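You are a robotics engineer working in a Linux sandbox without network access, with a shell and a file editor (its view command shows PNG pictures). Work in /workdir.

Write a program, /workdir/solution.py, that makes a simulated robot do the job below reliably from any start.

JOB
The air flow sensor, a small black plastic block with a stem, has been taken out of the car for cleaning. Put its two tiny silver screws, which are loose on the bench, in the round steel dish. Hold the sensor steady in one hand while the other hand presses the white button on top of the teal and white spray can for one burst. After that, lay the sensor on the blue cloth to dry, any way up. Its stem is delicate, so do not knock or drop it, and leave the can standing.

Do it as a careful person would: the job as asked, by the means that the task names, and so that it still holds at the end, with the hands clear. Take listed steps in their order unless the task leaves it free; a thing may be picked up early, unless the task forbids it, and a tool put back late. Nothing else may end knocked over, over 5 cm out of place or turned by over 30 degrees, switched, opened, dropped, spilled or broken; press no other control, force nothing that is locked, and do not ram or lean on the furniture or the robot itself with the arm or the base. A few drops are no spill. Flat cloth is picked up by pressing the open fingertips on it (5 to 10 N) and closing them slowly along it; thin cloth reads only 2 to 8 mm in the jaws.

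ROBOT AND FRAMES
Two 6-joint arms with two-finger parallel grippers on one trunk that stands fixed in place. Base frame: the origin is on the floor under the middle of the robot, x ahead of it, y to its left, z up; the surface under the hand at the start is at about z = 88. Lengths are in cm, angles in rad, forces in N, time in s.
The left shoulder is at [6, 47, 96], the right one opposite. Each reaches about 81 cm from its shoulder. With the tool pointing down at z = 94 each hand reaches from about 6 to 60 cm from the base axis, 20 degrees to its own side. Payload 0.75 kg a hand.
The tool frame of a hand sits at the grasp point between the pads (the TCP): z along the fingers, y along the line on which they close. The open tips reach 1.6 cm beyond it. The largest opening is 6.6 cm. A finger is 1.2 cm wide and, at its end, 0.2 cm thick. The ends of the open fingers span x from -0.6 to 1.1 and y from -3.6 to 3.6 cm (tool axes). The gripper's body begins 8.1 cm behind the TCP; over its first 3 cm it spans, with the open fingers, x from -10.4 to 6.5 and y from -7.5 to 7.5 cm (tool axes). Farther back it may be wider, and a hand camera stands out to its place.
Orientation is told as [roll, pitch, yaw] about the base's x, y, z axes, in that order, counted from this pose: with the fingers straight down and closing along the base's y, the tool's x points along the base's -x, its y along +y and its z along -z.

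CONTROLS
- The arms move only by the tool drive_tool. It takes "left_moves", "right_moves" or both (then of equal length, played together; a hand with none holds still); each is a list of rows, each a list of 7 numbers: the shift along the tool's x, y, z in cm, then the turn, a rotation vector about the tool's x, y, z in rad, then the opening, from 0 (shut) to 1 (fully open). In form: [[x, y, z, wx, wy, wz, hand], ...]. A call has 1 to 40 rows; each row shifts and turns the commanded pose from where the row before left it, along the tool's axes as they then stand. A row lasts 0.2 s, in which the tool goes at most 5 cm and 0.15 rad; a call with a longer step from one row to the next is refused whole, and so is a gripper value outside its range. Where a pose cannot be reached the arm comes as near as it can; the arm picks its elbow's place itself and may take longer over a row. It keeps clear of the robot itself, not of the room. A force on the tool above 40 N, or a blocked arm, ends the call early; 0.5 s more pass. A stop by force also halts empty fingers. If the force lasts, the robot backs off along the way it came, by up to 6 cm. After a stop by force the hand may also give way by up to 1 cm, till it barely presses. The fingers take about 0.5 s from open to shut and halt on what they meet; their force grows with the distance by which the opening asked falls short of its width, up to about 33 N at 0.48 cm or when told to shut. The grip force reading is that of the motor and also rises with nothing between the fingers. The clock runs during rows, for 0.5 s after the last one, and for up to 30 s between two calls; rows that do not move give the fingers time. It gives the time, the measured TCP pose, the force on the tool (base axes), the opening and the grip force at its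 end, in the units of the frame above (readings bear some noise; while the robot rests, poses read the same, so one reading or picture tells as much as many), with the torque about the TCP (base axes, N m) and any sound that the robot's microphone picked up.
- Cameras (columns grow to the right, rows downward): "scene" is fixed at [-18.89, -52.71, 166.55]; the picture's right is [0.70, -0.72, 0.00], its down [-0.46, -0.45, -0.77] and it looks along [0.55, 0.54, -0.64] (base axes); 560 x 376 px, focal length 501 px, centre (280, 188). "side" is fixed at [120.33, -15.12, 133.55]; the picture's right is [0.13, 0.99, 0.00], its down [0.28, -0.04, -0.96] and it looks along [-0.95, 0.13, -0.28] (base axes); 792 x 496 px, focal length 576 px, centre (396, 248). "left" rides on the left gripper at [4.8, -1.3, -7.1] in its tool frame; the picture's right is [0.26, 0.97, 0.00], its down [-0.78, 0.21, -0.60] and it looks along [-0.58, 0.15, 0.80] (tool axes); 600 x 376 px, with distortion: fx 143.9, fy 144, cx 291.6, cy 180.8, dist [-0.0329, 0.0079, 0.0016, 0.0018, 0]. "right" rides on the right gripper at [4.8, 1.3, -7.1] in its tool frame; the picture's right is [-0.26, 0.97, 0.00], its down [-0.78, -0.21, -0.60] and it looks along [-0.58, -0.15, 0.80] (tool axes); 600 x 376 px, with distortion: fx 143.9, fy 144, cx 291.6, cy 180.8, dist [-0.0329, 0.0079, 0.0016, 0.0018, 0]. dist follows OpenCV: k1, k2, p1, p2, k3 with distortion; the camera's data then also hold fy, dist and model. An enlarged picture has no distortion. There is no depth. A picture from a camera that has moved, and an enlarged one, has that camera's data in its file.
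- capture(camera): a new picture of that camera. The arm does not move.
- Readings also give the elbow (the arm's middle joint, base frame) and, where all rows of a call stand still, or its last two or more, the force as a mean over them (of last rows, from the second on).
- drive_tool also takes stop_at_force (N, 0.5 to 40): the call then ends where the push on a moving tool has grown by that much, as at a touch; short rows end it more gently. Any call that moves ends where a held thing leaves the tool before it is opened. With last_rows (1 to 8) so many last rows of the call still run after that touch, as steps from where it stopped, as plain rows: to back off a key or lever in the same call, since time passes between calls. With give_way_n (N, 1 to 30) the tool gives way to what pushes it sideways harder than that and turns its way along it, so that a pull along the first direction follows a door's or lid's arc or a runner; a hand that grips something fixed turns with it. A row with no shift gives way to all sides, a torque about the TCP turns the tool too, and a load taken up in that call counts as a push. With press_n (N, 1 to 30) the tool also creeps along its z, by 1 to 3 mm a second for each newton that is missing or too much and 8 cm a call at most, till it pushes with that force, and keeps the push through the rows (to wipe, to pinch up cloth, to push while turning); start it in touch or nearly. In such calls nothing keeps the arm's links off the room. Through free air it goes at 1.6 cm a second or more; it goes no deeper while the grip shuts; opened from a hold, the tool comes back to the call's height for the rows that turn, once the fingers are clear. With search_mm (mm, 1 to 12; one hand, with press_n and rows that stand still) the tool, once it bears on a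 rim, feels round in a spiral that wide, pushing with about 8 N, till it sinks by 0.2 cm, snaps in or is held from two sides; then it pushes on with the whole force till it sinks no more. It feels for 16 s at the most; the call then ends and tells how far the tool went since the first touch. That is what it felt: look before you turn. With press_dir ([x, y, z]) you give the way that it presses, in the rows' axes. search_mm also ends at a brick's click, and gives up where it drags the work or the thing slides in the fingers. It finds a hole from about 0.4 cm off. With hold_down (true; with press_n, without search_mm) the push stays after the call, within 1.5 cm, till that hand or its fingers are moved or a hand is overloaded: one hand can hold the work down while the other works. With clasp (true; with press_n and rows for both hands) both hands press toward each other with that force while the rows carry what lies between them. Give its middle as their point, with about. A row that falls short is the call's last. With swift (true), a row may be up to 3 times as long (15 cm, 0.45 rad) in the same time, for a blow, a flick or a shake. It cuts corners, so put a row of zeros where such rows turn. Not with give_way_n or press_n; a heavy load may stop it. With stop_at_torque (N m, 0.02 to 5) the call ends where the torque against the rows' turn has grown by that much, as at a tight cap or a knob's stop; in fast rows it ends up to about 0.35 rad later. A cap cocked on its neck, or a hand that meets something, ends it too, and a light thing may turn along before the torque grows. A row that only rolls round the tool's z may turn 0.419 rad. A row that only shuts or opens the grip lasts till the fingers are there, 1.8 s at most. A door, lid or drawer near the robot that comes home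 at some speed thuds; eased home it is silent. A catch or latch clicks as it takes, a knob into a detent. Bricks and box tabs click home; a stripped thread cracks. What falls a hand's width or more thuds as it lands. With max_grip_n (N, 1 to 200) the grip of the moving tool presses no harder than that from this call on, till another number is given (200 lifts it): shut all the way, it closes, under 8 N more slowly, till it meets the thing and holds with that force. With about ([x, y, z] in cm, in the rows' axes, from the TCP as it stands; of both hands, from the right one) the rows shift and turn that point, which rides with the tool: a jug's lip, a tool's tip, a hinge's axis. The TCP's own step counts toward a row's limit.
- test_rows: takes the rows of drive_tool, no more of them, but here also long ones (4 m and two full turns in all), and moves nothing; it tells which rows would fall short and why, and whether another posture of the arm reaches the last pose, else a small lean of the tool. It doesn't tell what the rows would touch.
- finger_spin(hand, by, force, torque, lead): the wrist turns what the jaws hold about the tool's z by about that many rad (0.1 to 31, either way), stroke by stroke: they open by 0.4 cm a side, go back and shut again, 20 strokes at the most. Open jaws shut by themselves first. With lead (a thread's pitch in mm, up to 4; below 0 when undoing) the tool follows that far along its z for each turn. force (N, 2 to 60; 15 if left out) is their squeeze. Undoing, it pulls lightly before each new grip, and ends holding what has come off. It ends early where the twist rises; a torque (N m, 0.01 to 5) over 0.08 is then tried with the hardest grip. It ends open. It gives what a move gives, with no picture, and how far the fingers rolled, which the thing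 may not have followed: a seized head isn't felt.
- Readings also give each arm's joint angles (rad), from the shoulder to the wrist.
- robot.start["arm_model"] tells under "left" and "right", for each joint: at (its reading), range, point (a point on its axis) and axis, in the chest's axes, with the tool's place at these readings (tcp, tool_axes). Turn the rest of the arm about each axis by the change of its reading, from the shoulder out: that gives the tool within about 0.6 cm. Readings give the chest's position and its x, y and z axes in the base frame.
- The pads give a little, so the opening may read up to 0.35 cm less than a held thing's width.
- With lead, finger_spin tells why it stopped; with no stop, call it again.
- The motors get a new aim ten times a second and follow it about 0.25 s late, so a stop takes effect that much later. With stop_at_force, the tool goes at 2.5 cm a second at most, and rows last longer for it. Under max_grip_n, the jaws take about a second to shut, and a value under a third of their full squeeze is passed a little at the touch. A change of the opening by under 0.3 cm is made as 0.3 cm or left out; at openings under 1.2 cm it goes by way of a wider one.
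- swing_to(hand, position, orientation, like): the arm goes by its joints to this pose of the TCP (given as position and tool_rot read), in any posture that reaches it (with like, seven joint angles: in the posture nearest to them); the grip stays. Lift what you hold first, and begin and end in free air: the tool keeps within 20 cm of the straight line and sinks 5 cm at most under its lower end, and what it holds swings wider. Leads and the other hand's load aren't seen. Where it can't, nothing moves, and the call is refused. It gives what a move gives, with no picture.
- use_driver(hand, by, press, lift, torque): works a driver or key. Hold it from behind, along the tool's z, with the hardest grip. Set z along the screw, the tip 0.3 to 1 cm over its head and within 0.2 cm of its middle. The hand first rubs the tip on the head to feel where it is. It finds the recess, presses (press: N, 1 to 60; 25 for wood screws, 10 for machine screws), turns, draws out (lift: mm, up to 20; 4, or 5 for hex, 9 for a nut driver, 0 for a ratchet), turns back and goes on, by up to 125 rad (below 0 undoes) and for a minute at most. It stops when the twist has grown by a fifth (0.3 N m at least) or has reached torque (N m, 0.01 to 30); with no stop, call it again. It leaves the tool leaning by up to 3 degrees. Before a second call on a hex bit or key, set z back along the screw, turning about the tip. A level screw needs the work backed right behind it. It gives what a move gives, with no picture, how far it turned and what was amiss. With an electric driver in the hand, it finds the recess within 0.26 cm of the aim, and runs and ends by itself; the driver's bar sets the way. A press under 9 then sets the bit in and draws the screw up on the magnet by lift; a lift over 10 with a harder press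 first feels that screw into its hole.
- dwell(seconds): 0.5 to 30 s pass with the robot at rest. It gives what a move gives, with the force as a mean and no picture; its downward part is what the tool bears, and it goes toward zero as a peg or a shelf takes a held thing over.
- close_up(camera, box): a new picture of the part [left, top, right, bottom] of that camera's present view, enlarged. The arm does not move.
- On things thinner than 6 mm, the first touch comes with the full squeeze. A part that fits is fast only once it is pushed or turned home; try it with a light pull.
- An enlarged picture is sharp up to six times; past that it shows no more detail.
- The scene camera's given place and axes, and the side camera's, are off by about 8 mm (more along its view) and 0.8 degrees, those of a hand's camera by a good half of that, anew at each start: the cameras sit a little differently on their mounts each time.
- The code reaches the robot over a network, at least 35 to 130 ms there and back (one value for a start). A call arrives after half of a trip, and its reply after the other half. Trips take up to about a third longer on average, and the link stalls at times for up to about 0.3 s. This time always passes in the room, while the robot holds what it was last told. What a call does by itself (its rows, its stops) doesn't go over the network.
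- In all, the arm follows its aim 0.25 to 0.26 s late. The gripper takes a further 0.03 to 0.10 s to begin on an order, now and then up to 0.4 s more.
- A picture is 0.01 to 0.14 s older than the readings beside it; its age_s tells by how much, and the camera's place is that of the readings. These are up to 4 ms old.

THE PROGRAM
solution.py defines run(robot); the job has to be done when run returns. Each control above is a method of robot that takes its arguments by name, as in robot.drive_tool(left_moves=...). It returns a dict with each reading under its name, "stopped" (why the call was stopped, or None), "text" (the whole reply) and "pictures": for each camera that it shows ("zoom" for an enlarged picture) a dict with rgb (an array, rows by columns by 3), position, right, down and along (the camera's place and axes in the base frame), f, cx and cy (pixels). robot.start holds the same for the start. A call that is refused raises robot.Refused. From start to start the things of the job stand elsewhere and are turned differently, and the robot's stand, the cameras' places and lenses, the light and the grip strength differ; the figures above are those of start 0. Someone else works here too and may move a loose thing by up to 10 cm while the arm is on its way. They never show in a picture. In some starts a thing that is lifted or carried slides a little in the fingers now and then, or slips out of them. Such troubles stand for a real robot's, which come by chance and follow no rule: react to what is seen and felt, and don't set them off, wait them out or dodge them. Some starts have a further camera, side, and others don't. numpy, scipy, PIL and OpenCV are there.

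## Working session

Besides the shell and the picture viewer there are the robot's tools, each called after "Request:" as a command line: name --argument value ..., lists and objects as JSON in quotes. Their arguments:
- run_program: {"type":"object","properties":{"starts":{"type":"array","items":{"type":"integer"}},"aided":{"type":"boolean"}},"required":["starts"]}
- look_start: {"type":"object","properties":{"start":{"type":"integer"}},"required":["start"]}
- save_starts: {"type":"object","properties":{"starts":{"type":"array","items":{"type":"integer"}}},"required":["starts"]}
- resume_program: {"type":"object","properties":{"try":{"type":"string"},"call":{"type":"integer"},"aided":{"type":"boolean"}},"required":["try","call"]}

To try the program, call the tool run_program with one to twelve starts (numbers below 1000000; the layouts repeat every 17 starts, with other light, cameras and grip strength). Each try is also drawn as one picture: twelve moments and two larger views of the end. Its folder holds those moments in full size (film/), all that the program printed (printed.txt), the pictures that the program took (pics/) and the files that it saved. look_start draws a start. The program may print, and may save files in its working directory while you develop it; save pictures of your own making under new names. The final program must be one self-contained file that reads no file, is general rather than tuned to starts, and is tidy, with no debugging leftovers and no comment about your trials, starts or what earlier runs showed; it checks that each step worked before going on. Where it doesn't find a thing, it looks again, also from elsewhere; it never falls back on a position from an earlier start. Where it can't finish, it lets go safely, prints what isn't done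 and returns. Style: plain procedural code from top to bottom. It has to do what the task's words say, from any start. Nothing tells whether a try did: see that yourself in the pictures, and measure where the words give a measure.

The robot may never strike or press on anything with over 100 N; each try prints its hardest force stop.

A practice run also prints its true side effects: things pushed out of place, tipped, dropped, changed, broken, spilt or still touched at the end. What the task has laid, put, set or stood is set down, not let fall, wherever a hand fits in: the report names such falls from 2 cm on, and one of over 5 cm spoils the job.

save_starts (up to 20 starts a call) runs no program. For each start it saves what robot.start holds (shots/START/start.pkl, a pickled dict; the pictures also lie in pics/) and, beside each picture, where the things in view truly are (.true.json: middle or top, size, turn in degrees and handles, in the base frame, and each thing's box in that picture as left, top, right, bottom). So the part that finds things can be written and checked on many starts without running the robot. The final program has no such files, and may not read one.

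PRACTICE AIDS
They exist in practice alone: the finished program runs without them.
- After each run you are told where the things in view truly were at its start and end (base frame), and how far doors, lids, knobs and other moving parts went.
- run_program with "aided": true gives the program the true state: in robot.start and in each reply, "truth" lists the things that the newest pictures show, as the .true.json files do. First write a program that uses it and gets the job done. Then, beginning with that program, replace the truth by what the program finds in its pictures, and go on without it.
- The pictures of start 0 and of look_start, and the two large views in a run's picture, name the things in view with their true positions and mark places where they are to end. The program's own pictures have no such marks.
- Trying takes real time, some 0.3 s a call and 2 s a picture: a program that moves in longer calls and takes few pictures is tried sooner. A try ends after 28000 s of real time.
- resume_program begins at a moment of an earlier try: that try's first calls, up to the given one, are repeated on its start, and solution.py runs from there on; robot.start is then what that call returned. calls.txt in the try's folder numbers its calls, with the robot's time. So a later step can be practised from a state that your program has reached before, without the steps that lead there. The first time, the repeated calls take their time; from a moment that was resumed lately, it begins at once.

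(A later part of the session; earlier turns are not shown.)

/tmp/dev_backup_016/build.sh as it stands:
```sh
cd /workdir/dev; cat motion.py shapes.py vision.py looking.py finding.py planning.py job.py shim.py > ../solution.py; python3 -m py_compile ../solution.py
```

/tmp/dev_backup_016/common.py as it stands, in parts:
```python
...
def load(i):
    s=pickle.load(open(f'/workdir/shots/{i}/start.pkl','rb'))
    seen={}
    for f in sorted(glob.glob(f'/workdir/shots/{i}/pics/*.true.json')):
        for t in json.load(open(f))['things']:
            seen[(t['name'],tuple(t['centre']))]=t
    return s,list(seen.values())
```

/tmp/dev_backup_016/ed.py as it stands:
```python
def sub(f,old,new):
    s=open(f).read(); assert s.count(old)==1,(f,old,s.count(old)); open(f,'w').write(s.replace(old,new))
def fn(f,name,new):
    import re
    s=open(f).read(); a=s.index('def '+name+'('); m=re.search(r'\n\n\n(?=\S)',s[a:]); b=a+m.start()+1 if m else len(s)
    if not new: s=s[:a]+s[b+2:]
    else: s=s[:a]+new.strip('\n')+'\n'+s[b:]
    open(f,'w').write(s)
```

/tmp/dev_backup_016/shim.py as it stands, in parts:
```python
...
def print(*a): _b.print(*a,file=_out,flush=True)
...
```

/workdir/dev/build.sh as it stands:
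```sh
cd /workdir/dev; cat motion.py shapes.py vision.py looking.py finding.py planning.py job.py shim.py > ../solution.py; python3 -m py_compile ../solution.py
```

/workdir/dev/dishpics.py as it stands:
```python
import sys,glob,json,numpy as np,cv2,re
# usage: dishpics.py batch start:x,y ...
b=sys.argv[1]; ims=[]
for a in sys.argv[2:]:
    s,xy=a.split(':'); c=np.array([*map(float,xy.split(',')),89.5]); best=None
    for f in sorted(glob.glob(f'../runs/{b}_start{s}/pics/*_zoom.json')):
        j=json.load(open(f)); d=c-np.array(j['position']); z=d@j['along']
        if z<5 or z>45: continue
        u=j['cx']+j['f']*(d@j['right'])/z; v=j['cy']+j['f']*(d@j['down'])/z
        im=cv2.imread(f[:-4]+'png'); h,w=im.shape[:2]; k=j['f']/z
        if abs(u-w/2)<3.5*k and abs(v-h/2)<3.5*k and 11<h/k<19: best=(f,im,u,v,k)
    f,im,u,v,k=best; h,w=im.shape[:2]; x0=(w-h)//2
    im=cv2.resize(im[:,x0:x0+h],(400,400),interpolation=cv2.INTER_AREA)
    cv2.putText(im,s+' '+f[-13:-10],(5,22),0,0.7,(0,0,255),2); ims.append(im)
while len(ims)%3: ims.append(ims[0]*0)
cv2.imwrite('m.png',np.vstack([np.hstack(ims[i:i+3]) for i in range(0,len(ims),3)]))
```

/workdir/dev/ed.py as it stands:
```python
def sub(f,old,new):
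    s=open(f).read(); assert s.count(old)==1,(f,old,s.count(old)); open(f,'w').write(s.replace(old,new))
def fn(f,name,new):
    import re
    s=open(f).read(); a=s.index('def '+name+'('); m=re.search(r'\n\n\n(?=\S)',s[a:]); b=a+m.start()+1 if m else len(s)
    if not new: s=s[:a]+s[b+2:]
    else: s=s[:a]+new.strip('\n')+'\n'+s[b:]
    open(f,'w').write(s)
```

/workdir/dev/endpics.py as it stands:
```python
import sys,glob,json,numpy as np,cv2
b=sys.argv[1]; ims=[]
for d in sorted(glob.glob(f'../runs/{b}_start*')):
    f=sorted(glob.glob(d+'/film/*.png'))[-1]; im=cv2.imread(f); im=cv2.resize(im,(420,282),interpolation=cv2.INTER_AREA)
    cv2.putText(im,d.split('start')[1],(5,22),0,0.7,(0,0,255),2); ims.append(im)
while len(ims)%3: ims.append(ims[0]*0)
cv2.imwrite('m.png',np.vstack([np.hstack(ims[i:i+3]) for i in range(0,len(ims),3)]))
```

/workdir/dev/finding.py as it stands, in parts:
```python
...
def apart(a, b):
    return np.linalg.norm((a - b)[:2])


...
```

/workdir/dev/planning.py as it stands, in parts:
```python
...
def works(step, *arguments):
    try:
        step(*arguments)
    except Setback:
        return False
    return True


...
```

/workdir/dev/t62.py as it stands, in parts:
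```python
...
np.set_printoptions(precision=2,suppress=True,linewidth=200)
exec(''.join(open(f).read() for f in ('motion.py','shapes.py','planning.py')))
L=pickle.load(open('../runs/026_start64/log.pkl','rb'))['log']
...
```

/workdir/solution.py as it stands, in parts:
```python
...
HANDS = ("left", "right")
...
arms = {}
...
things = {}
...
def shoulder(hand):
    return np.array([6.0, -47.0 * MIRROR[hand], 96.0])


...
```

```bash
cd /workdir/dev && sed -i "s/'shapes.py','planning.py'/'shapes.py','vision.py','looking.py','finding.py','planning.py'/" t62.py && python3 t62.py
```

```text
55 [2. 0. 0.] fall 0.5 tilt 0.35 [-2.  0.  0.] fall 0.5 tilt 0.20 1.2 ['left'] True True
62 [2. 0. 0.] fall 0.5 tilt 0.55 [-2.  0.  0.] fall 0.5 tilt 0.40 1.3 ['left'] True True
68 [2. 0. 0.] fall 0.5 tilt 0.65 [-2.  0.  0.] fall 0.5 tilt 0.50 1.4 ['left'] True True
72 [0.7 0.  0. ] fall 0.5 tilt 0.80 [-2.  0.  0.] fall 1.1 tilt 0.70 1.4 ['left'] True True
74 [ 0.7 -0.   0. ] fall 0.8 tilt 0.90 [-0.7  0.   0. ] fall 1.1 tilt 0.85 1.3 ['left'] True True
76 [-0.7  0.   0. ] fall 1.8 tilt 0.95 [ 0.7 -0.   0. ] fall 1.8 tilt 1.05 1.0 ['left'] True True
77.5 [-0.7  0.   0. ] fall 2.2 tilt 1.05 [-4.  0.  0.] fall 2.6 tilt 0.85 0.8 ['left'] True True
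79 [-2.  0.  0.] fall 3.0 tilt 1.10 [-4.  0.  0.] fall 3.0 tilt 1.05 0.6 ['left'] True True
81 [-4. -0.  0.] fall 3.4 tilt 1.10 [-3.3  0.   0. ] fall 3.4 tilt 1.15 0.5 ['left'] True True
83 [-4.7  0.   0. ] fall 3.8 tilt 1.20 [-4.7  0.   0. ] fall 3.8 tilt 1.20 0.5 False True True
84 no room to reach into the dish no room to reach into the dish 0.4 False True True
```

```bash
cd /workdir/dev && python3 - <<'EOF'
from ed import *
fn('planning.py','dish_hands','''
def dish_hands():
    """The hands that get nearest to the dish's floor."""
    for fall in (1.4, 2.4, 3.6):
        hands = [hand for hand in HANDS if works(plan_release, hand, [], [fall])]
        if hands:
            return hands
    return [min(HANDS, key=lambda hand: apart(things["dish"]["place"], shoulder(hand)))]
''')
EOF
cat > resume.py <<'EOF'

_wake=wake_arms
def wake_arms(robot):
    _wake(robot)
    for h in HANDS: arms[h]['home']=np.array([0,-0.337,1.585,0,1.899,0])
_run2=run
def run(robot):
    robot.start['pictures']={c:robot.capture(camera=c)['pictures'][c] for c in ('scene','side','left','right')}
    _run2(robot)
EOF
sh build.sh && cat resume.py >> ../solution.py; sed -n 37,41p ../runs/026_start64/calls.txt
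```

```text
37 81.2 s close_up
38 81.7 s close_up
39 84.7 s drive_tool
40 86.1 s drive_tool
41 86.2 s close_up
```

Request:
resume_program --try "026_start64" --call 39 --aided true

```text
start 64: the program ran to its end; ended at 476 s after 215 calls; force stops 0; side effects: cross-head screw was let fall 3 cm into its place; cross-head screw was let fall 2 cm into its place; picture: runs/028_start64/film.png
truly, at the start (base frame, cm): cross-head screw middle [46.1, 8.5, 88.9], turned 82.0 degrees; steel parts dish middle [62.0, 5.4, 90.1], turned 57.0 degrees; cross-head screw middle [49.7, 13.2, 88.9], turned 76.0 degrees; air flow sensor middle [48.1, -40.6, 91.0], turned 108.0 degrees; spray button middle [42.0, -18.0, 107.3], slid to -0.0 (shut 0.0, open 0.3); shop cloth middle [58.0, -21.0, 88.1], its own corners [[47.1, -12.2, 88.1], [49.3, -31.9, 88.1], [69.0, -29.9, 88.3], [66.9, -10.0, 88.1]], 100% lying open; sensor cleaner can middle [42.0, -18.0, 97.1], turned -90.0 degrees
truly, at the end (base frame, cm): cross-head screw middle [67.0, 8.5, 89.7], turned 75.0 degrees; steel parts dish middle [70.9, 4.8, 90.1], turned 56.0 degrees; cross-head screw middle [66.3, 7.0, 89.7], turned 63.0 degrees; air flow sensor middle [60.5, -17.7, 89.6], turned -162.0 degrees; spray button middle [42.0, -18.0, 107.3], slid to -0.0 (shut 0.0, open 0.3); shop cloth middle [58.1, -21.0, 88.1], its own corners [[47.3, -12.1, 88.1], [49.3, -31.9, 88.1], [69.1, -29.9, 88.3], [67.0, -10.1, 88.1]], 100% lying open; sensor cleaner can middle [42.0, -18.0, 97.1], turned -90.0 degrees
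truly, parts that move: spray button slides from 0 (shut) to 3 (open) mm: -0 at the start, -0 to 3 on the way, -0 at the end; data key slides from 0 (shut) to 2 (open) mm: -0 at the start, -0 to -0 on the way, -0 at the end; erase key slides from 0 (shut) to 2 (open) mm: -0 at the start, -0 to -0 on the way, -0 at the end; read key slides from 0 (shut) to 2 (open) mm: -0 at the start, -0 to -0 on the way, -0 at the end
```

```bash
cd /workdir/dev && grep -v "^\[.*fit" ../runs/028_start64/dbg.txt | cut -c1-120 | tail -22; python3 - <<'EOF'
import pickle,numpy as np
def T(e,n): return next((t for t in e.get('truth',[]) if t['name']==n),{})
L=pickle.load(open('../runs/028_start64/log.pkl','rb'))['log']
for e in [e for e in L if 'press_button' in e['stack']][-4:]: print(e['time_s'],T(e,'spray button').get('now'),T(e,'spray button').get('centre'),e['left_wrist_force'],e['left_position'])
EOF
python3 final.py
```

```text
[151] held right SENSOR 0.81 at [ 49.04 -43.28  96.76] up [-0.03  0.01  1.  ] err [-0.09 -0.07]
nozzle [-1.   -0.01  0.  ] 1.7060403248407705
[158] held right SENSOR 0.81 at [ 49.06 -43.34  96.83] up [-0.03  0.01  1.  ] err [-0.08 -0.11]
press [ 0.   -0.05 -0.72] -0.22 False
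press [ 0.    0.04 -0.78] 0.22 False
press [ 0.01  0.04 -0.8 ] 0.7 False
press [-0.01  0.08 -0.78] 1.22 False
press [-0.03  0.11 -0.82] 2.18 False
press [-0.06  0.18 -0.9 ] 3.1 False
press [ 0.11  0.22 -1.04] 3.96 False
  [173] t=420.1 ['heard: click'] None run>persist>spray>works>press_button>sink>drive
off [-11.2  -1.4   2.1]
press [ 0.11  0.25 -1.14] 4.86 True
[182] found cloth scene  0.90 at [ 59.03 -17.87  88.  ] up  err [1.03 3.13]
[183] held right SENSOR 0.75 at [ 30.88 -16.97 106.74] up [-0.62  0.61  0.5 ] err [-0.01 -0.13]
blue 51 1.0
[186] held right SENSOR 0.80 at [ 61.32 -14.97  97.68] up [-0.95 -0.23  0.22] err [-0.25  0.21]
blue 42 1.0
touch [ 0.09  0.1  -0.11]
blue 52 1.0
The job is done.
END calls 211 time 475.0 cpu 161
419.0 0.14 [42.0, -18.0, 107.2] [11.8, -15.0, 13.7] [42.01, -16.15, 109.24]
420.1 0.22 [42.0, -18.0, 107.1] [11.8, -15.5, 16.4] [42.01, -16.12, 109.14]
420.9 0.3 [42.0, -18.0, 107.0] [13.0, -12.6, 20.2] [42.02, -16.09, 109.0]
422.7 -0.0 [42.0, -18.0, 107.3] [-13.8, 24.0, -7.8] [41.81, -15.92, 112.05]
unused top: ['run']
lines 1558 longest 126 single quotes ['            raise Setback(f"the {hand} arm was stopped: {reply[\'stopped\']}")']
```

Request:
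run_program --starts '[201,202,203,204,205,206,207,208,209]'

```text
start 201: the program ran to its end; ended at 342 s after 187 calls; force stops 0; side effects: none; picture: runs/029_start201/film.png
truly, at the start (base frame, cm): cross-head screw middle [33.3, -6.5, 88.9], turned -81.0 degrees; steel parts dish middle [60.3, 6.5, 90.1], turned -142.0 degrees; cross-head screw middle [46.8, -2.1, 88.9], turned 172.0 degrees; air flow sensor middle [34.3, -36.5, 91.0], turned 4.0 degrees; spray button middle [37.0, -13.0, 107.3], slid to -0.0 (shut 0.0, open 0.3); shop cloth middle [53.0, -16.0, 88.1], its own corners [[42.1, -7.2, 88.1], [44.3, -26.9, 88.1], [64.0, -24.9, 88.3], [61.9, -5.0, 88.1]], 100% lying open; sensor cleaner can middle [37.0, -13.0, 97.1], turned -90.0 degrees; data key middle [58.1, 30.0, 90.7], slid to -0.0 (shut 0.0, open 0.2); cross-head screwdriver middle [58.5, -56.8, 89.3], turned -82.0 degrees; read key middle [61.1, 31.7, 90.7], slid to -0.0 (shut 0.0, open 0.2); erase key middle [61.1, 28.3, 90.7], slid to -0.0 (shut 0.0, open 0.2); fault code reader middle [62.3, 30.0, 89.1], turned -90.0 degrees
truly, at the end (base frame, cm): cross-head screw middle [61.6, 5.8, 89.7], turned 44.0 degrees; steel parts dish middle [60.3, 6.5, 90.1], turned -142.0 degrees; cross-head screw middle [59.5, 8.7, 89.7], turned 17.0 degrees; air flow sensor middle [53.6, -16.4, 89.6], turned 175.0 degrees; spray button middle [37.0, -13.0, 107.3], slid to -0.0 (shut 0.0, open 0.3); shop cloth middle [53.0, -16.0, 88.1], its own corners [[42.1, -7.2, 88.1], [44.3, -26.9, 88.1], [64.0, -24.8, 88.3], [61.9, -5.0, 88.1]], 100% lying open; sensor cleaner can middle [37.0, -13.0, 97.1], turned -90.0 degrees; cross-head screwdriver middle [58.5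, -56.8, 89.3], turned -82.0 degrees; data key middle [58.1, 30.0, 90.7], slid to -0.0 (shut 0.0, open 0.2); read key middle [61.1, 31.7, 90.7], slid to -0.0 (shut 0.0, open 0.2); erase key middle [61.1, 28.3, 90.7], slid to -0.0 (shut 0.0, open 0.2)
truly, parts that move: spray button slides from 0 (shut) to 3 (open) mm: -0 at the start, -0 to 3 on the way, -0 at the end; data key slides from 0 (shut) to 2 (open) mm: -0 at the start, -0 to -0 on the way, -0 at the end; read key slides from 0 (shut) to 2 (open) mm: -0 at the start, -0 to -0 on the way, -0 at the end; erase key slides from 0 (shut) to 2 (open) mm: -0 at the start, -0 to -0 on the way, -0 at the end
The job is done.

start 202: the program ran to its end; ended at 308 s after 177 calls; force stops 0; side effects: none; picture: runs/029_start202/film.png
truly, at the start (base frame, cm): steel parts dish middle [54.8, 19.3, 90.1], turned -167.0 degrees; cross-head screw middle [40.4, 3.6, 88.9], turned -55.0 degrees; air flow sensor middle [49.2, -43.2, 91.0], turned -44.0 degrees; spray button middle [37.0, -8.0, 107.3], slid to -0.0 (shut 0.0, open 0.3); shop cloth middle [53.0, -11.0, 88.1], its own corners [[42.1, -2.2, 88.1], [44.3, -21.9, 88.1], [64.0, -19.9, 88.3], [61.9, 0.0, 88.1]], 100% lying open; data key middle [58.1, 35.0, 90.7], slid to -0.0 (shut 0.0, open 0.2); cross-head screwdriver middle [59.5, -51.8, 89.3], turned -82.0 degrees; read key middle [61.1, 36.7, 90.7], slid to -0.0 (shut 0.0, open 0.2); erase key middle [61.1, 33.3, 90.7], slid to -0.0 (shut 0.0, open 0.2); fault code reader middle [62.3, 35.0, 89.1], turned -90.0 degrees; sensor cleaner can middle [37.0, -8.0, 97.1], turned -90.0 degrees
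truly, at the end (base frame, cm): steel parts dish middle [54.8, 19.3, 90.1], turned -167.0 degrees; cross-head screw middle [53.7, 19.6, 89.7], turned 22.0 degrees; air flow sensor middle [53.1, -11.5, 89.5], turned -159.0 degrees; spray button middle [37.0, -8.0, 107.3], slid to -0.0 (shut 0.0, open 0.3); shop cloth middle [53.1, -11.0, 88.1], its own corners [[42.3, -2.1, 88.1], [44.2, -21.9, 88.1], [64.0, -20.0, 88.3], [62.1, -0.1, 88.1]], 100% lying open; data key middle [58.1, 35.0, 90.7], slid to -0.0 (shut 0.0, open 0.2); cross-head screwdriver middle [59.5, -51.8, 89.3], turned -82.0 degrees; read key middle [61.1, 36.7, 90.7], slid to -0.0 (shut 0.0, open 0.2); erase key middle [61.1, 33.3, 90.7], slid to -0.0 (shut 0.0, open 0.2); fault code reader middle [62.3, 35.0, 89.1], turned -90.0 degrees; sensor cleaner can middle [37.0, -8.0, 97.1], turned -90.0 degrees
truly, parts that move: spray button slides from 0 (shut) to 3 (open) mm: -0 at the start, -0 to 3 on the way, -0 at the end; data key slides from 0 (shut) to 2 (open) mm: -0 at the start, -0 to -0 on the way, -0 at the end; read key slides from 0 (shut) to 2 (open) mm: -0 at the start, -0 to -0 on the way, -0 at the end; erase key slides from 0 (shut) to 2 (open) mm: -0 at the start, -0 to -0 on the way, -0 at the end
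The job is done.

start 203: the program ran to its end; ended at 348 s after 187 calls; force stops 0; side effects: none; picture: runs/029_start203/film.png
truly, at the start (base frame, cm): steel parts dish middle [53.0, 16.8, 90.1], turned -158.0 degrees; cross-head screw middle [40.0, 1.5, 88.9], turned -58.0 degrees; air flow sensor middle [36.5, -27.7, 91.0], turned -176.0 degrees; spray button middle [37.0, -8.0, 107.3], slid to -0.0 (shut 0.0, open 0.3); shop cloth middle [53.0, -11.0, 88.1], its own corners [[42.1, -2.2, 88.1], [44.3, -21.9, 88.1], [64.0, -19.9, 88.3], [61.9, 0.0, 88.1]], 100% lying open; cross-head screwdriver middle [47.4, -51.8, 89.3], turned -82.0 degrees; torch middle [55.2, -53.0, 90.2], turned -78.0 degrees; data key middle [58.1, 35.0, 90.7], slid to -0.0 (shut 0.0, open 0.2); read key middle [61.1, 36.7, 90.7], slid to -0.0 (shut 0.0, open 0.2); erase key middle [61.1, 33.3, 90.7], slid to -0.0 (shut 0.0, open 0.2); fault code reader middle [62.3, 35.0, 89.1], turned -90.0 degrees; sensor cleaner can middle [37.0, -8.0, 97.1], turned -90.0 degrees
truly, at the end (base frame, cm): cross-head screw middle [54.0, 16.4, 89.7], turned 17.0 degrees; steel parts dish middle [53.0, 16.8, 90.1], turned -158.0 degrees; cross-head screw middle [52.0, 17.3, 89.7], turned 22.0 degrees; air flow sensor middle [55.9, -13.0, 89.6], turned 175.0 degrees; spray button middle [37.0, -8.0, 107.3], slid to -0.0 (shut 0.0, open 0.3); shop cloth middle [53.0, -11.0, 88.1], its own corners [[42.1, -2.2, 88.1], [44.3, -21.9, 88.1], [64.0, -19.8, 88.3], [61.9, 0.0, 88.1]], 100% lying open; cross-head screwdriver middle [47.4, -51.8, 89.3], turned -82.0 degrees; torch middle [55.2, -53.0, 90.2], turned -78.0 degrees; data key middle [58.1, 35.0, 90.7], slid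 to -0.0 (shut 0.0, open 0.2); read key middle [61.1, 36.7, 90.7], slid to -0.0 (shut 0.0, open 0.2); erase key middle [61.1, 33.3, 90.7], slid to -0.0 (shut 0.0, open 0.2); fault code reader middle [62.3, 35.0, 89.1], turned -90.0 degrees; sensor cleaner can middle [37.0, -8.0, 97.1], turned -90.0 degrees
truly, parts that move: spray button slides from 0 (shut) to 3 (open) mm: -0 at the start, -0 to 3 on the way, -0 at the end; data key slides from 0 (shut) to 2 (open) mm: -0 at the start, -0 to -0 on the way, -0 at the end; read key slides from 0 (shut) to 2 (open) mm: -0 at the start, -0 to -0 on the way, -0 at the end; erase key slides from 0 (shut) to 2 (open) mm: -0 at the start, -0 to -0 on the way, -0 at the end
The job is done.

start 204: the program ran to its end; ended at 376 s after 206 calls; force stops 0; side effects: none; picture: runs/029_start204/film.png
truly, at the start (base frame, cm): cross-head screw middle [26.1, -5.8, 88.9], turned -79.0 degrees; steel parts dish middle [52.2, 12.6, 90.1], turned 128.0 degrees; cross-head screw middle [37.7, 1.0, 88.9], turned -1.0 degrees; air flow sensor middle [31.7, -29.6, 91.0], turned -43.0 degrees; spray button middle [37.0, -13.0, 107.3], slid to -0.0 (shut 0.0, open 0.3); shop cloth middle [53.0, -16.0, 88.1], its own corners [[42.1, -7.2, 88.1], [44.3, -26.9, 88.1], [64.0, -24.9, 88.3], [61.9, -5.0, 88.1]], 100% lying open; cross-head screwdriver middle [42.9, -56.8, 89.3], turned -82.0 degrees; torch middle [50.7, -58.0, 90.2], turned -78.0 degrees; sensor cleaner can middle [37.0, -13.0, 97.1], turned -90.0 degrees; data key middle [58.1, 30.0, 90.7], slid to -0.0 (shut 0.0, open 0.2); read key middle [61.1, 31.7, 90.7], slid to -0.0 (shut 0.0, open 0.2); pliers middle [62.5, -50.0, 88.8], turned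 80.0 degrees; erase key middle [61.1, 28.3, 90.7], slid to -0.0 (shut 0.0, open 0.2); fault code reader middle [62.3, 30.0, 89.1], turned -90.0 degrees
truly, at the end (base frame, cm): steel parts dish middle [52.2, 12.6, 90.1], turned 128.0 degrees; cross-head screw middle [52.5, 11.2, 89.7], turned 87.0 degrees; air flow sensor middle [54.1, -15.1, 89.5], turned -168.0 degrees; spray button middle [37.0, -13.0, 107.3], slid to -0.0 (shut 0.0, open 0.3); shop cloth middle [53.1, -16.0, 88.1], its own corners [[42.2, -7.2, 88.1], [44.3, -27.0, 88.1], [64.0, -24.9, 88.3], [61.9, -5.1, 88.1]], 100% lying open; cross-head screwdriver middle [42.9, -56.8, 89.3], turned -82.0 degrees; torch middle [50.7, -58.0, 90.2], turned -78.0 degrees; sensor cleaner can middle [37.0, -13.0, 97.1], turned -90.0 degrees; data key middle [58.1, 30.0, 90.7], slid to -0.0 (shut 0.0, open 0.2); pliers middle [62.5, -50.0, 88.8], turned 80.0 degrees; read key middle [61.1, 31.7, 90.7], slid to -0.0 (shut 0.0, open 0.2); erase key middle [61.1, 28.3, 90.7], slid to -0.0 (shut 0.0, open 0.2)
truly, parts that move: spray button slides from 0 (shut) to 3 (open) mm: -0 at the start, -0 to 3 on the way, -0 at the end; data key slides from 0 (shut) to 2 (open) mm: -0 at the start, -0 to -0 on the way, -0 at the end; read key slides from 0 (shut) to 2 (open) mm: -0 at the start, -0 to -0 on the way, -0 at the end; erase key slides from 0 (shut) to 2 (open) mm: -0 at the start, -0 to -0 on the way, -0 at the end
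The job is done.

start 205: the program ran to its end; ended at 354 s after 211 calls; force stops 0; side effects: none; picture: runs/029_start205/film.png
truly, at the start (base frame, cm): cross-head screw middle [23.5, 11.7, 88.9], turned -117.0 degrees; steel parts dish middle [51.8, 10.6, 90.1], turned -162.0 degrees; cross-head screw middle [33.0, 2.2, 88.9], turned -34.0 degrees; air flow sensor middle [29.4, -32.3, 91.0], turned -57.0 degrees; spray button middle [37.0, -13.0, 107.3], slid to -0.0 (shut 0.0, open 0.3); shop cloth middle [53.0, -16.0, 88.1], its own corners [[42.1, -7.2, 88.1], [44.3, -26.9, 88.1], [64.0, -24.9, 88.3], [61.9, -5.0, 88.1]], 100% lying open; cross-head screwdriver middle [45.9, -56.8, 89.3], turned -82.0 degrees; torch middle [53.7, -58.0, 90.2], turned -78.0 degrees; sensor cleaner can middle [37.0, -13.0, 97.1], turned -90.0 degrees; data key middle [58.1, 30.0, 90.7], slid to -0.0 (shut 0.0, open 0.2); read key middle [61.1, 31.7, 90.7], slid to -0.0 (shut 0.0, open 0.2); erase key middle [61.1, 28.3, 90.7], slid to -0.0 (shut 0.0, open 0.2); fault code reader middle [62.3, 30.0, 89.1], turned -90.0 degrees
truly, at the end (base frame, cm): cross-head screw middle [51.5, 12.8, 89.7], turned 171.0 degrees; steel parts dish middle [51.8, 10.6, 90.1], turned -161.0 degrees; cross-head screw middle [53.4, 10.5, 89.7], turned 39.0 degrees; air flow sensor middle [54.5, -16.9, 89.6], turned -2.0 degrees; spray button middle [37.0, -13.0, 107.3], slid to -0.0 (shut 0.0, open 0.3); shop cloth middle [53.1, -16.0, 88.1], its own corners [[42.2, -7.1, 88.1], [44.3, -26.9, 88.1], [64.0, -24.8, 88.3], [62.0, -5.0, 88.1]], 100% lying open; cross-head screwdriver middle [45.9, -56.8, 89.3], turned -82.0 degrees; torch middle [53.7, -58.0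, 90.2], turned -78.0 degrees; sensor cleaner can middle [37.0, -13.0, 97.1], turned -90.0 degrees; data key middle [58.1, 30.0, 90.7], slid to -0.0 (shut 0.0, open 0.2); read key middle [61.1, 31.7, 90.7], slid to -0.0 (shut 0.0, open 0.2); erase key middle [61.1, 28.3, 90.7], slid to -0.0 (shut 0.0, open 0.2)
truly, parts that move: spray button slides from 0 (shut) to 3 (open) mm: -0 at the start, -0 to 2.8 on the way, -0 at the end; data key slides from 0 (shut) to 2 (open) mm: -0 at the start, -0 to -0 on the way, -0 at the end; read key slides from 0 (shut) to 2 (open) mm: -0 at the start, -0 to -0 on the way, -0 at the end; erase key slides from 0 (shut) to 2 (open) mm: -0 at the start, -0 to -0 on the way, -0 at the end
Setback: the sensor is not where it was seen.
The job is done.

start 206: the program ran to its end; ended at 325 s after 196 calls; force stops 0; side effects: none; picture: runs/029_start206/film.png
truly, at the start (base frame, cm): cross-head screw middle [32.5, -3.7, 88.9], turned 36.0 degrees; steel parts dish middle [64.6, 10.9, 90.1], turned -95.0 degrees; cross-head screw middle [38.4, 8.7, 88.9], turned -12.0 degrees; air flow sensor middle [51.9, -33.0, 91.0], turned 59.0 degrees; spray button middle [37.0, -13.0, 107.3], slid to -0.0 (shut 0.0, open 0.3); shop cloth middle [53.0, -16.0, 88.1], its own corners [[42.1, -7.2, 88.1], [44.3, -26.9, 88.1], [64.0, -24.9, 88.3], [61.9, -5.0, 88.1]], 100% lying open; sensor cleaner can middle [37.0, -13.0, 97.1], turned -90.0 degrees; data key middle [58.1, 30.0, 90.7], slid to -0.0 (shut 0.0, open 0.2); cross-head screwdriver middle [58.7, -56.8, 89.3], turned -82.0 degrees; read key middle [61.1, 31.7, 90.7], slid to -0.0 (shut 0.0, open 0.2); erase key middle [61.1, 28.3, 90.7], slid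 to -0.0 (shut 0.0, open 0.2); fault code reader middle [62.3, 30.0, 89.1], turned -90.0 degrees
truly, at the end (base frame, cm): steel parts dish middle [64.6, 10.9, 90.1], turned -95.0 degrees; cross-head screw middle [65.9, 11.1, 89.7], turned 54.0 degrees; air flow sensor middle [51.1, -16.9, 89.6], turned -162.0 degrees; spray button middle [37.0, -13.0, 107.3], slid to -0.0 (shut 0.0, open 0.3); shop cloth middle [53.0, -16.0, 88.1], its own corners [[42.1, -7.1, 88.1], [44.2, -26.9, 88.1], [64.0, -24.9, 88.3], [61.9, -5.0, 88.1]], 100% lying open; sensor cleaner can middle [37.0, -13.0, 97.1], turned -90.0 degrees; cross-head screwdriver middle [58.7, -56.8, 89.3], turned -82.0 degrees; data key middle [58.1, 30.0, 90.7], slid to -0.0 (shut 0.0, open 0.2); read key middle [61.1, 31.7, 90.7], slid to -0.0 (shut 0.0, open 0.2); erase key middle [61.1, 28.3, 90.7], slid to -0.0 (shut 0.0, open 0.2)
truly, parts that move: spray button slides from 0 (shut) to 3 (open) mm: -0 at the start, -0 to 2.8 on the way, -0 at the end; data key slides from 0 (shut) to 2 (open) mm: -0 at the start, -0 to -0 on the way, -0 at the end; read key slides from 0 (shut) to 2 (open) mm: -0 at the start, -0 to -0 on the way, -0 at the end; erase key slides from 0 (shut) to 2 (open) mm: -0 at the start, -0 to -0 on the way, -0 at the end
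The job is done.

start 207: the program ran to its end; ended at 310 s after 182 calls; force stops 0; side effects: none; picture: runs/029_start207/film.png
truly, at the start (base frame, cm): cross-head screw middle [31.4, -8.8, 88.9], turned 77.0 degrees; steel parts dish middle [53.1, 15.9, 90.1], turned 108.0 degrees; cross-head screw middle [30.7, 9.1, 88.9], turned -122.0 degrees; air flow sensor middle [38.1, -25.6, 91.0], turned -86.0 degrees; spray button middle [37.0, -8.0, 107.3], slid to -0.0 (shut 0.0, open 0.3); shop cloth middle [53.0, -11.0, 88.1], its own corners [[42.1, -2.2, 88.1], [44.3, -21.9, 88.1], [64.0, -19.9, 88.3], [61.9, 0.0, 88.1]], 100% lying open; cross-head screwdriver middle [44.8, -51.8, 89.3], turned -82.0 degrees; torch middle [52.6, -53.0, 90.2], turned -78.0 degrees; data key middle [58.1, 35.0, 90.7], slid to -0.0 (shut 0.0, open 0.2); read key middle [61.1, 36.7, 90.7], slid to -0.0 (shut 0.0, open 0.2); erase key middle [61.1, 33.3, 90.7], slid to -0.0 (shut 0.0, open 0.2); fault code reader middle [62.3, 35.0, 89.1], turned -90.0 degrees; sensor cleaner can middle [37.0, -8.0, 97.1], turned -90.0 degrees; pliers middle [64.4, -45.0, 88.8], turned 80.0 degrees
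truly, at the end (base frame, cm): cross-head screw middle [56.1, 15.1, 89.7], turned 64.0 degrees; steel parts dish middle [53.1, 15.9, 90.1], turned 108.0 degrees; cross-head screw middle [53.4, 14.7, 89.7], turned -134.0 degrees; air flow sensor middle [52.2, -10.7, 89.4], turned -31.0 degrees; spray button middle [37.0, -8.0, 107.3], slid to -0.0 (shut 0.0, open 0.3); shop cloth middle [53.5, -10.8, 88.1], its own corners [[42.8, -1.8, 88.1], [44.5, -21.6, 88.1], [64.3, -19.9, 88.3], [62.6, 0.0, 88.1]], 100% lying open; cross-head screwdriver middle [44.8, -51.8, 89.3], turned -82.0 degrees; torch middle [52.6, -53.0, 90.2], turned -78.0 degrees; data key middle [58.1, 35.0, 90.7], slid to -0.0 (shut 0.0, open 0.2); read key middle [61.1, 36.7, 90.7], slid to -0.0 (shut 0.0, open 0.2); erase key middle [61.1, 33.3, 90.7], slid to -0.0 (shut 0.0, open 0.2); fault code reader middle [62.3, 35.0, 89.1], turned -90.0 degrees; sensor cleaner can middle [37.0, -8.0, 97.1], turned -90.0 degrees; pliers middle [64.4, -45.0, 88.8], turned 80.0 degrees
truly, parts that move: spray button slides from 0 (shut) to 3 (open) mm: -0 at the start, -0 to 3 on the way, -0 at the end; data key slides from 0 (shut) to 2 (open) mm: -0 at the start, -0 to -0 on the way, -0 at the end; read key slides from 0 (shut) to 2 (open) mm: -0 at the start, -0 to -0 on the way, -0 at the end; erase key slides from 0 (shut) to 2 (open) mm: -0 at the start, -0 to -0 on the way, -0 at the end
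The job is done.

start 208: the program ran to its end; ended at 369 s after 185 calls; force stops 0; side effects: none; picture: runs/029_start208/film.png
truly, at the start (base frame, cm): cross-head screw middle [25.1, -1.3, 88.9], turned 151.0 degrees; steel parts dish middle [61.3, 8.8, 90.1], turned -174.0 degrees; cross-head screw middle [35.9, 16.5, 88.9], turned -22.0 degrees; air flow sensor middle [31.5, -27.5, 91.0], turned 21.0 degrees; spray button middle [37.0, -13.0, 107.3], slid to -0.0 (shut 0.0, open 0.3); shop cloth middle [53.0, -16.0, 88.1], its own corners [[42.1, -7.2, 88.1], [44.3, -26.9, 88.1], [64.0, -24.9, 88.3], [61.9, -5.0, 88.1]], 100% lying open; sensor cleaner can middle [37.0, -13.0, 97.1], turned -90.0 degrees; cross-head screwdriver middle [54.2, -59.8, 89.3], turned -82.0 degrees; data key middle [58.1, 30.0, 90.7], slid to -0.0 (shut 0.0, open 0.2); read key middle [61.1, 31.7, 90.7], slid to -0.0 (shut 0.0, open 0.2); erase key middle [61.1, 28.3, 90.7], slid to -0.0 (shut 0.0, open 0.2); torch middle [62.0, -61.0, 90.2], turned -78.0 degrees; fault code reader middle [62.3, 30.0, 89.1], turned -90.0 degrees
truly, at the end (base frame, cm): cross-head screw middle [66.4, 7.3, 89.7], turned -71.0 degrees; steel parts dish middle [61.3, 8.8, 90.1], turned -174.0 degrees; cross-head screw middle [62.5, 9.1, 89.7], turned -166.0 degrees; air flow sensor middle [51.2, -16.8, 89.6], turned -165.0 degrees; spray button middle [37.0, -13.0, 107.3], slid to -0.0 (shut 0.0, open 0.3); shop cloth middle [53.5, -16.3, 88.1], its own corners [[42.2, -7.9, 88.1], [45.3, -27.6, 88.1], [64.9, -24.6, 88.3], [61.9, -4.9, 88.1]], 100% lying open; sensor cleaner can middle [37.0, -13.0, 97.1], turned -90.0 degrees; cross-head screwdriver middle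 [54.2, -59.8, 89.3], turned -82.0 degrees; data key middle [58.1, 30.0, 90.7], slid to -0.0 (shut 0.0, open 0.2); read key middle [61.1, 31.7, 90.7], slid to -0.0 (shut 0.0, open 0.2); erase key middle [61.1, 28.3, 90.7], slid to -0.0 (shut 0.0, open 0.2); torch middle [62.0, -61.0, 90.2], turned -78.0 degrees
truly, parts that move: spray button slides from 0 (shut) to 3 (open) mm: -0 at the start, -0 to 3 on the way, -0 at the end; data key slides from 0 (shut) to 2 (open) mm: -0 at the start, -0 to -0 on the way, -0 at the end; read key slides from 0 (shut) to 2 (open) mm: -0 at the start, -0 to -0 on the way, -0 at the end; erase key slides from 0 (shut) to 2 (open) mm: -0 at the start, -0 to -0 on the way, -0 at the end
The job is done.

start 209: the program ran to its end; ended at 362 s after 229 calls; force stops 0; side effects: none; picture: runs/029_start209/film.png
truly, at the start (base frame, cm): cross-head screw middle [31.1, -3.5, 88.9], turned -3.0 degrees; steel parts dish middle [61.3, -0.6, 90.1], turned 19.0 degrees; cross-head screw middle [39.9, -11.4, 88.9], turned 166.0 degrees; air flow sensor middle [43.3, -35.3, 91.0], turned 127.0 degrees; spray button middle [42.0, -18.0, 107.3], slid to -0.0 (shut 0.0, open 0.3); shop cloth middle [58.0, -21.0, 88.1], its own corners [[47.1, -12.2, 88.1], [49.3, -31.9, 88.1], [69.0, -29.9, 88.3], [66.9, -10.0, 88.1]], 100% lying open; sensor cleaner can middle [42.0, -18.0, 97.1], turned -90.0 degrees
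truly, at the end (base frame, cm): cross-head screw middle [65.4, -1.8, 89.7], turned -101.0 degrees; steel parts dish middle [61.3, -0.6, 90.1], turned 19.0 degrees; cross-head screw middle [60.9, 0.9, 89.7], turned -149.0 degrees; air flow sensor middle [58.1, -21.0, 89.6], turned -167.0 degrees; spray button middle [42.0, -18.0, 107.3], slid to -0.0 (shut 0.0, open 0.3); shop cloth middle [58.0, -21.0, 88.1], its own corners [[47.1, -12.1, 88.1], [49.2, -31.9, 88.1], [69.0, -29.9, 88.3], [66.9, -10.0, 88.1]], 100% lying open; sensor cleaner can middle [42.0, -18.0, 97.1], turned -90.0 degrees
truly, parts that move: spray button slides from 0 (shut) to 3 (open) mm: -0 at the start, -0 to 3 on the way, -0 at the end; erase key slides from 0 (shut) to 2 (open) mm: -0 at the start, -0 to -0 on the way, -0 at the end; data key slides from 0 (shut) to 2 (open) mm: -0 at the start, -0 to -0 on the way, -0 at the end; read key slides from 0 (shut) to 2 (open) mm: -0 at the start, -0 to -0 on the way, -0 at the end
The job is done.
```

```bash
cd /workdir/dev && cp ../solution.py final_v2.py && python3 dishpics.py 029 202:54.8,19.3 204:52.2,12.6 206:64.6,10.9 && cp m.png m2.png && python3 endpics.py 029
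```

```text
(no output)
```

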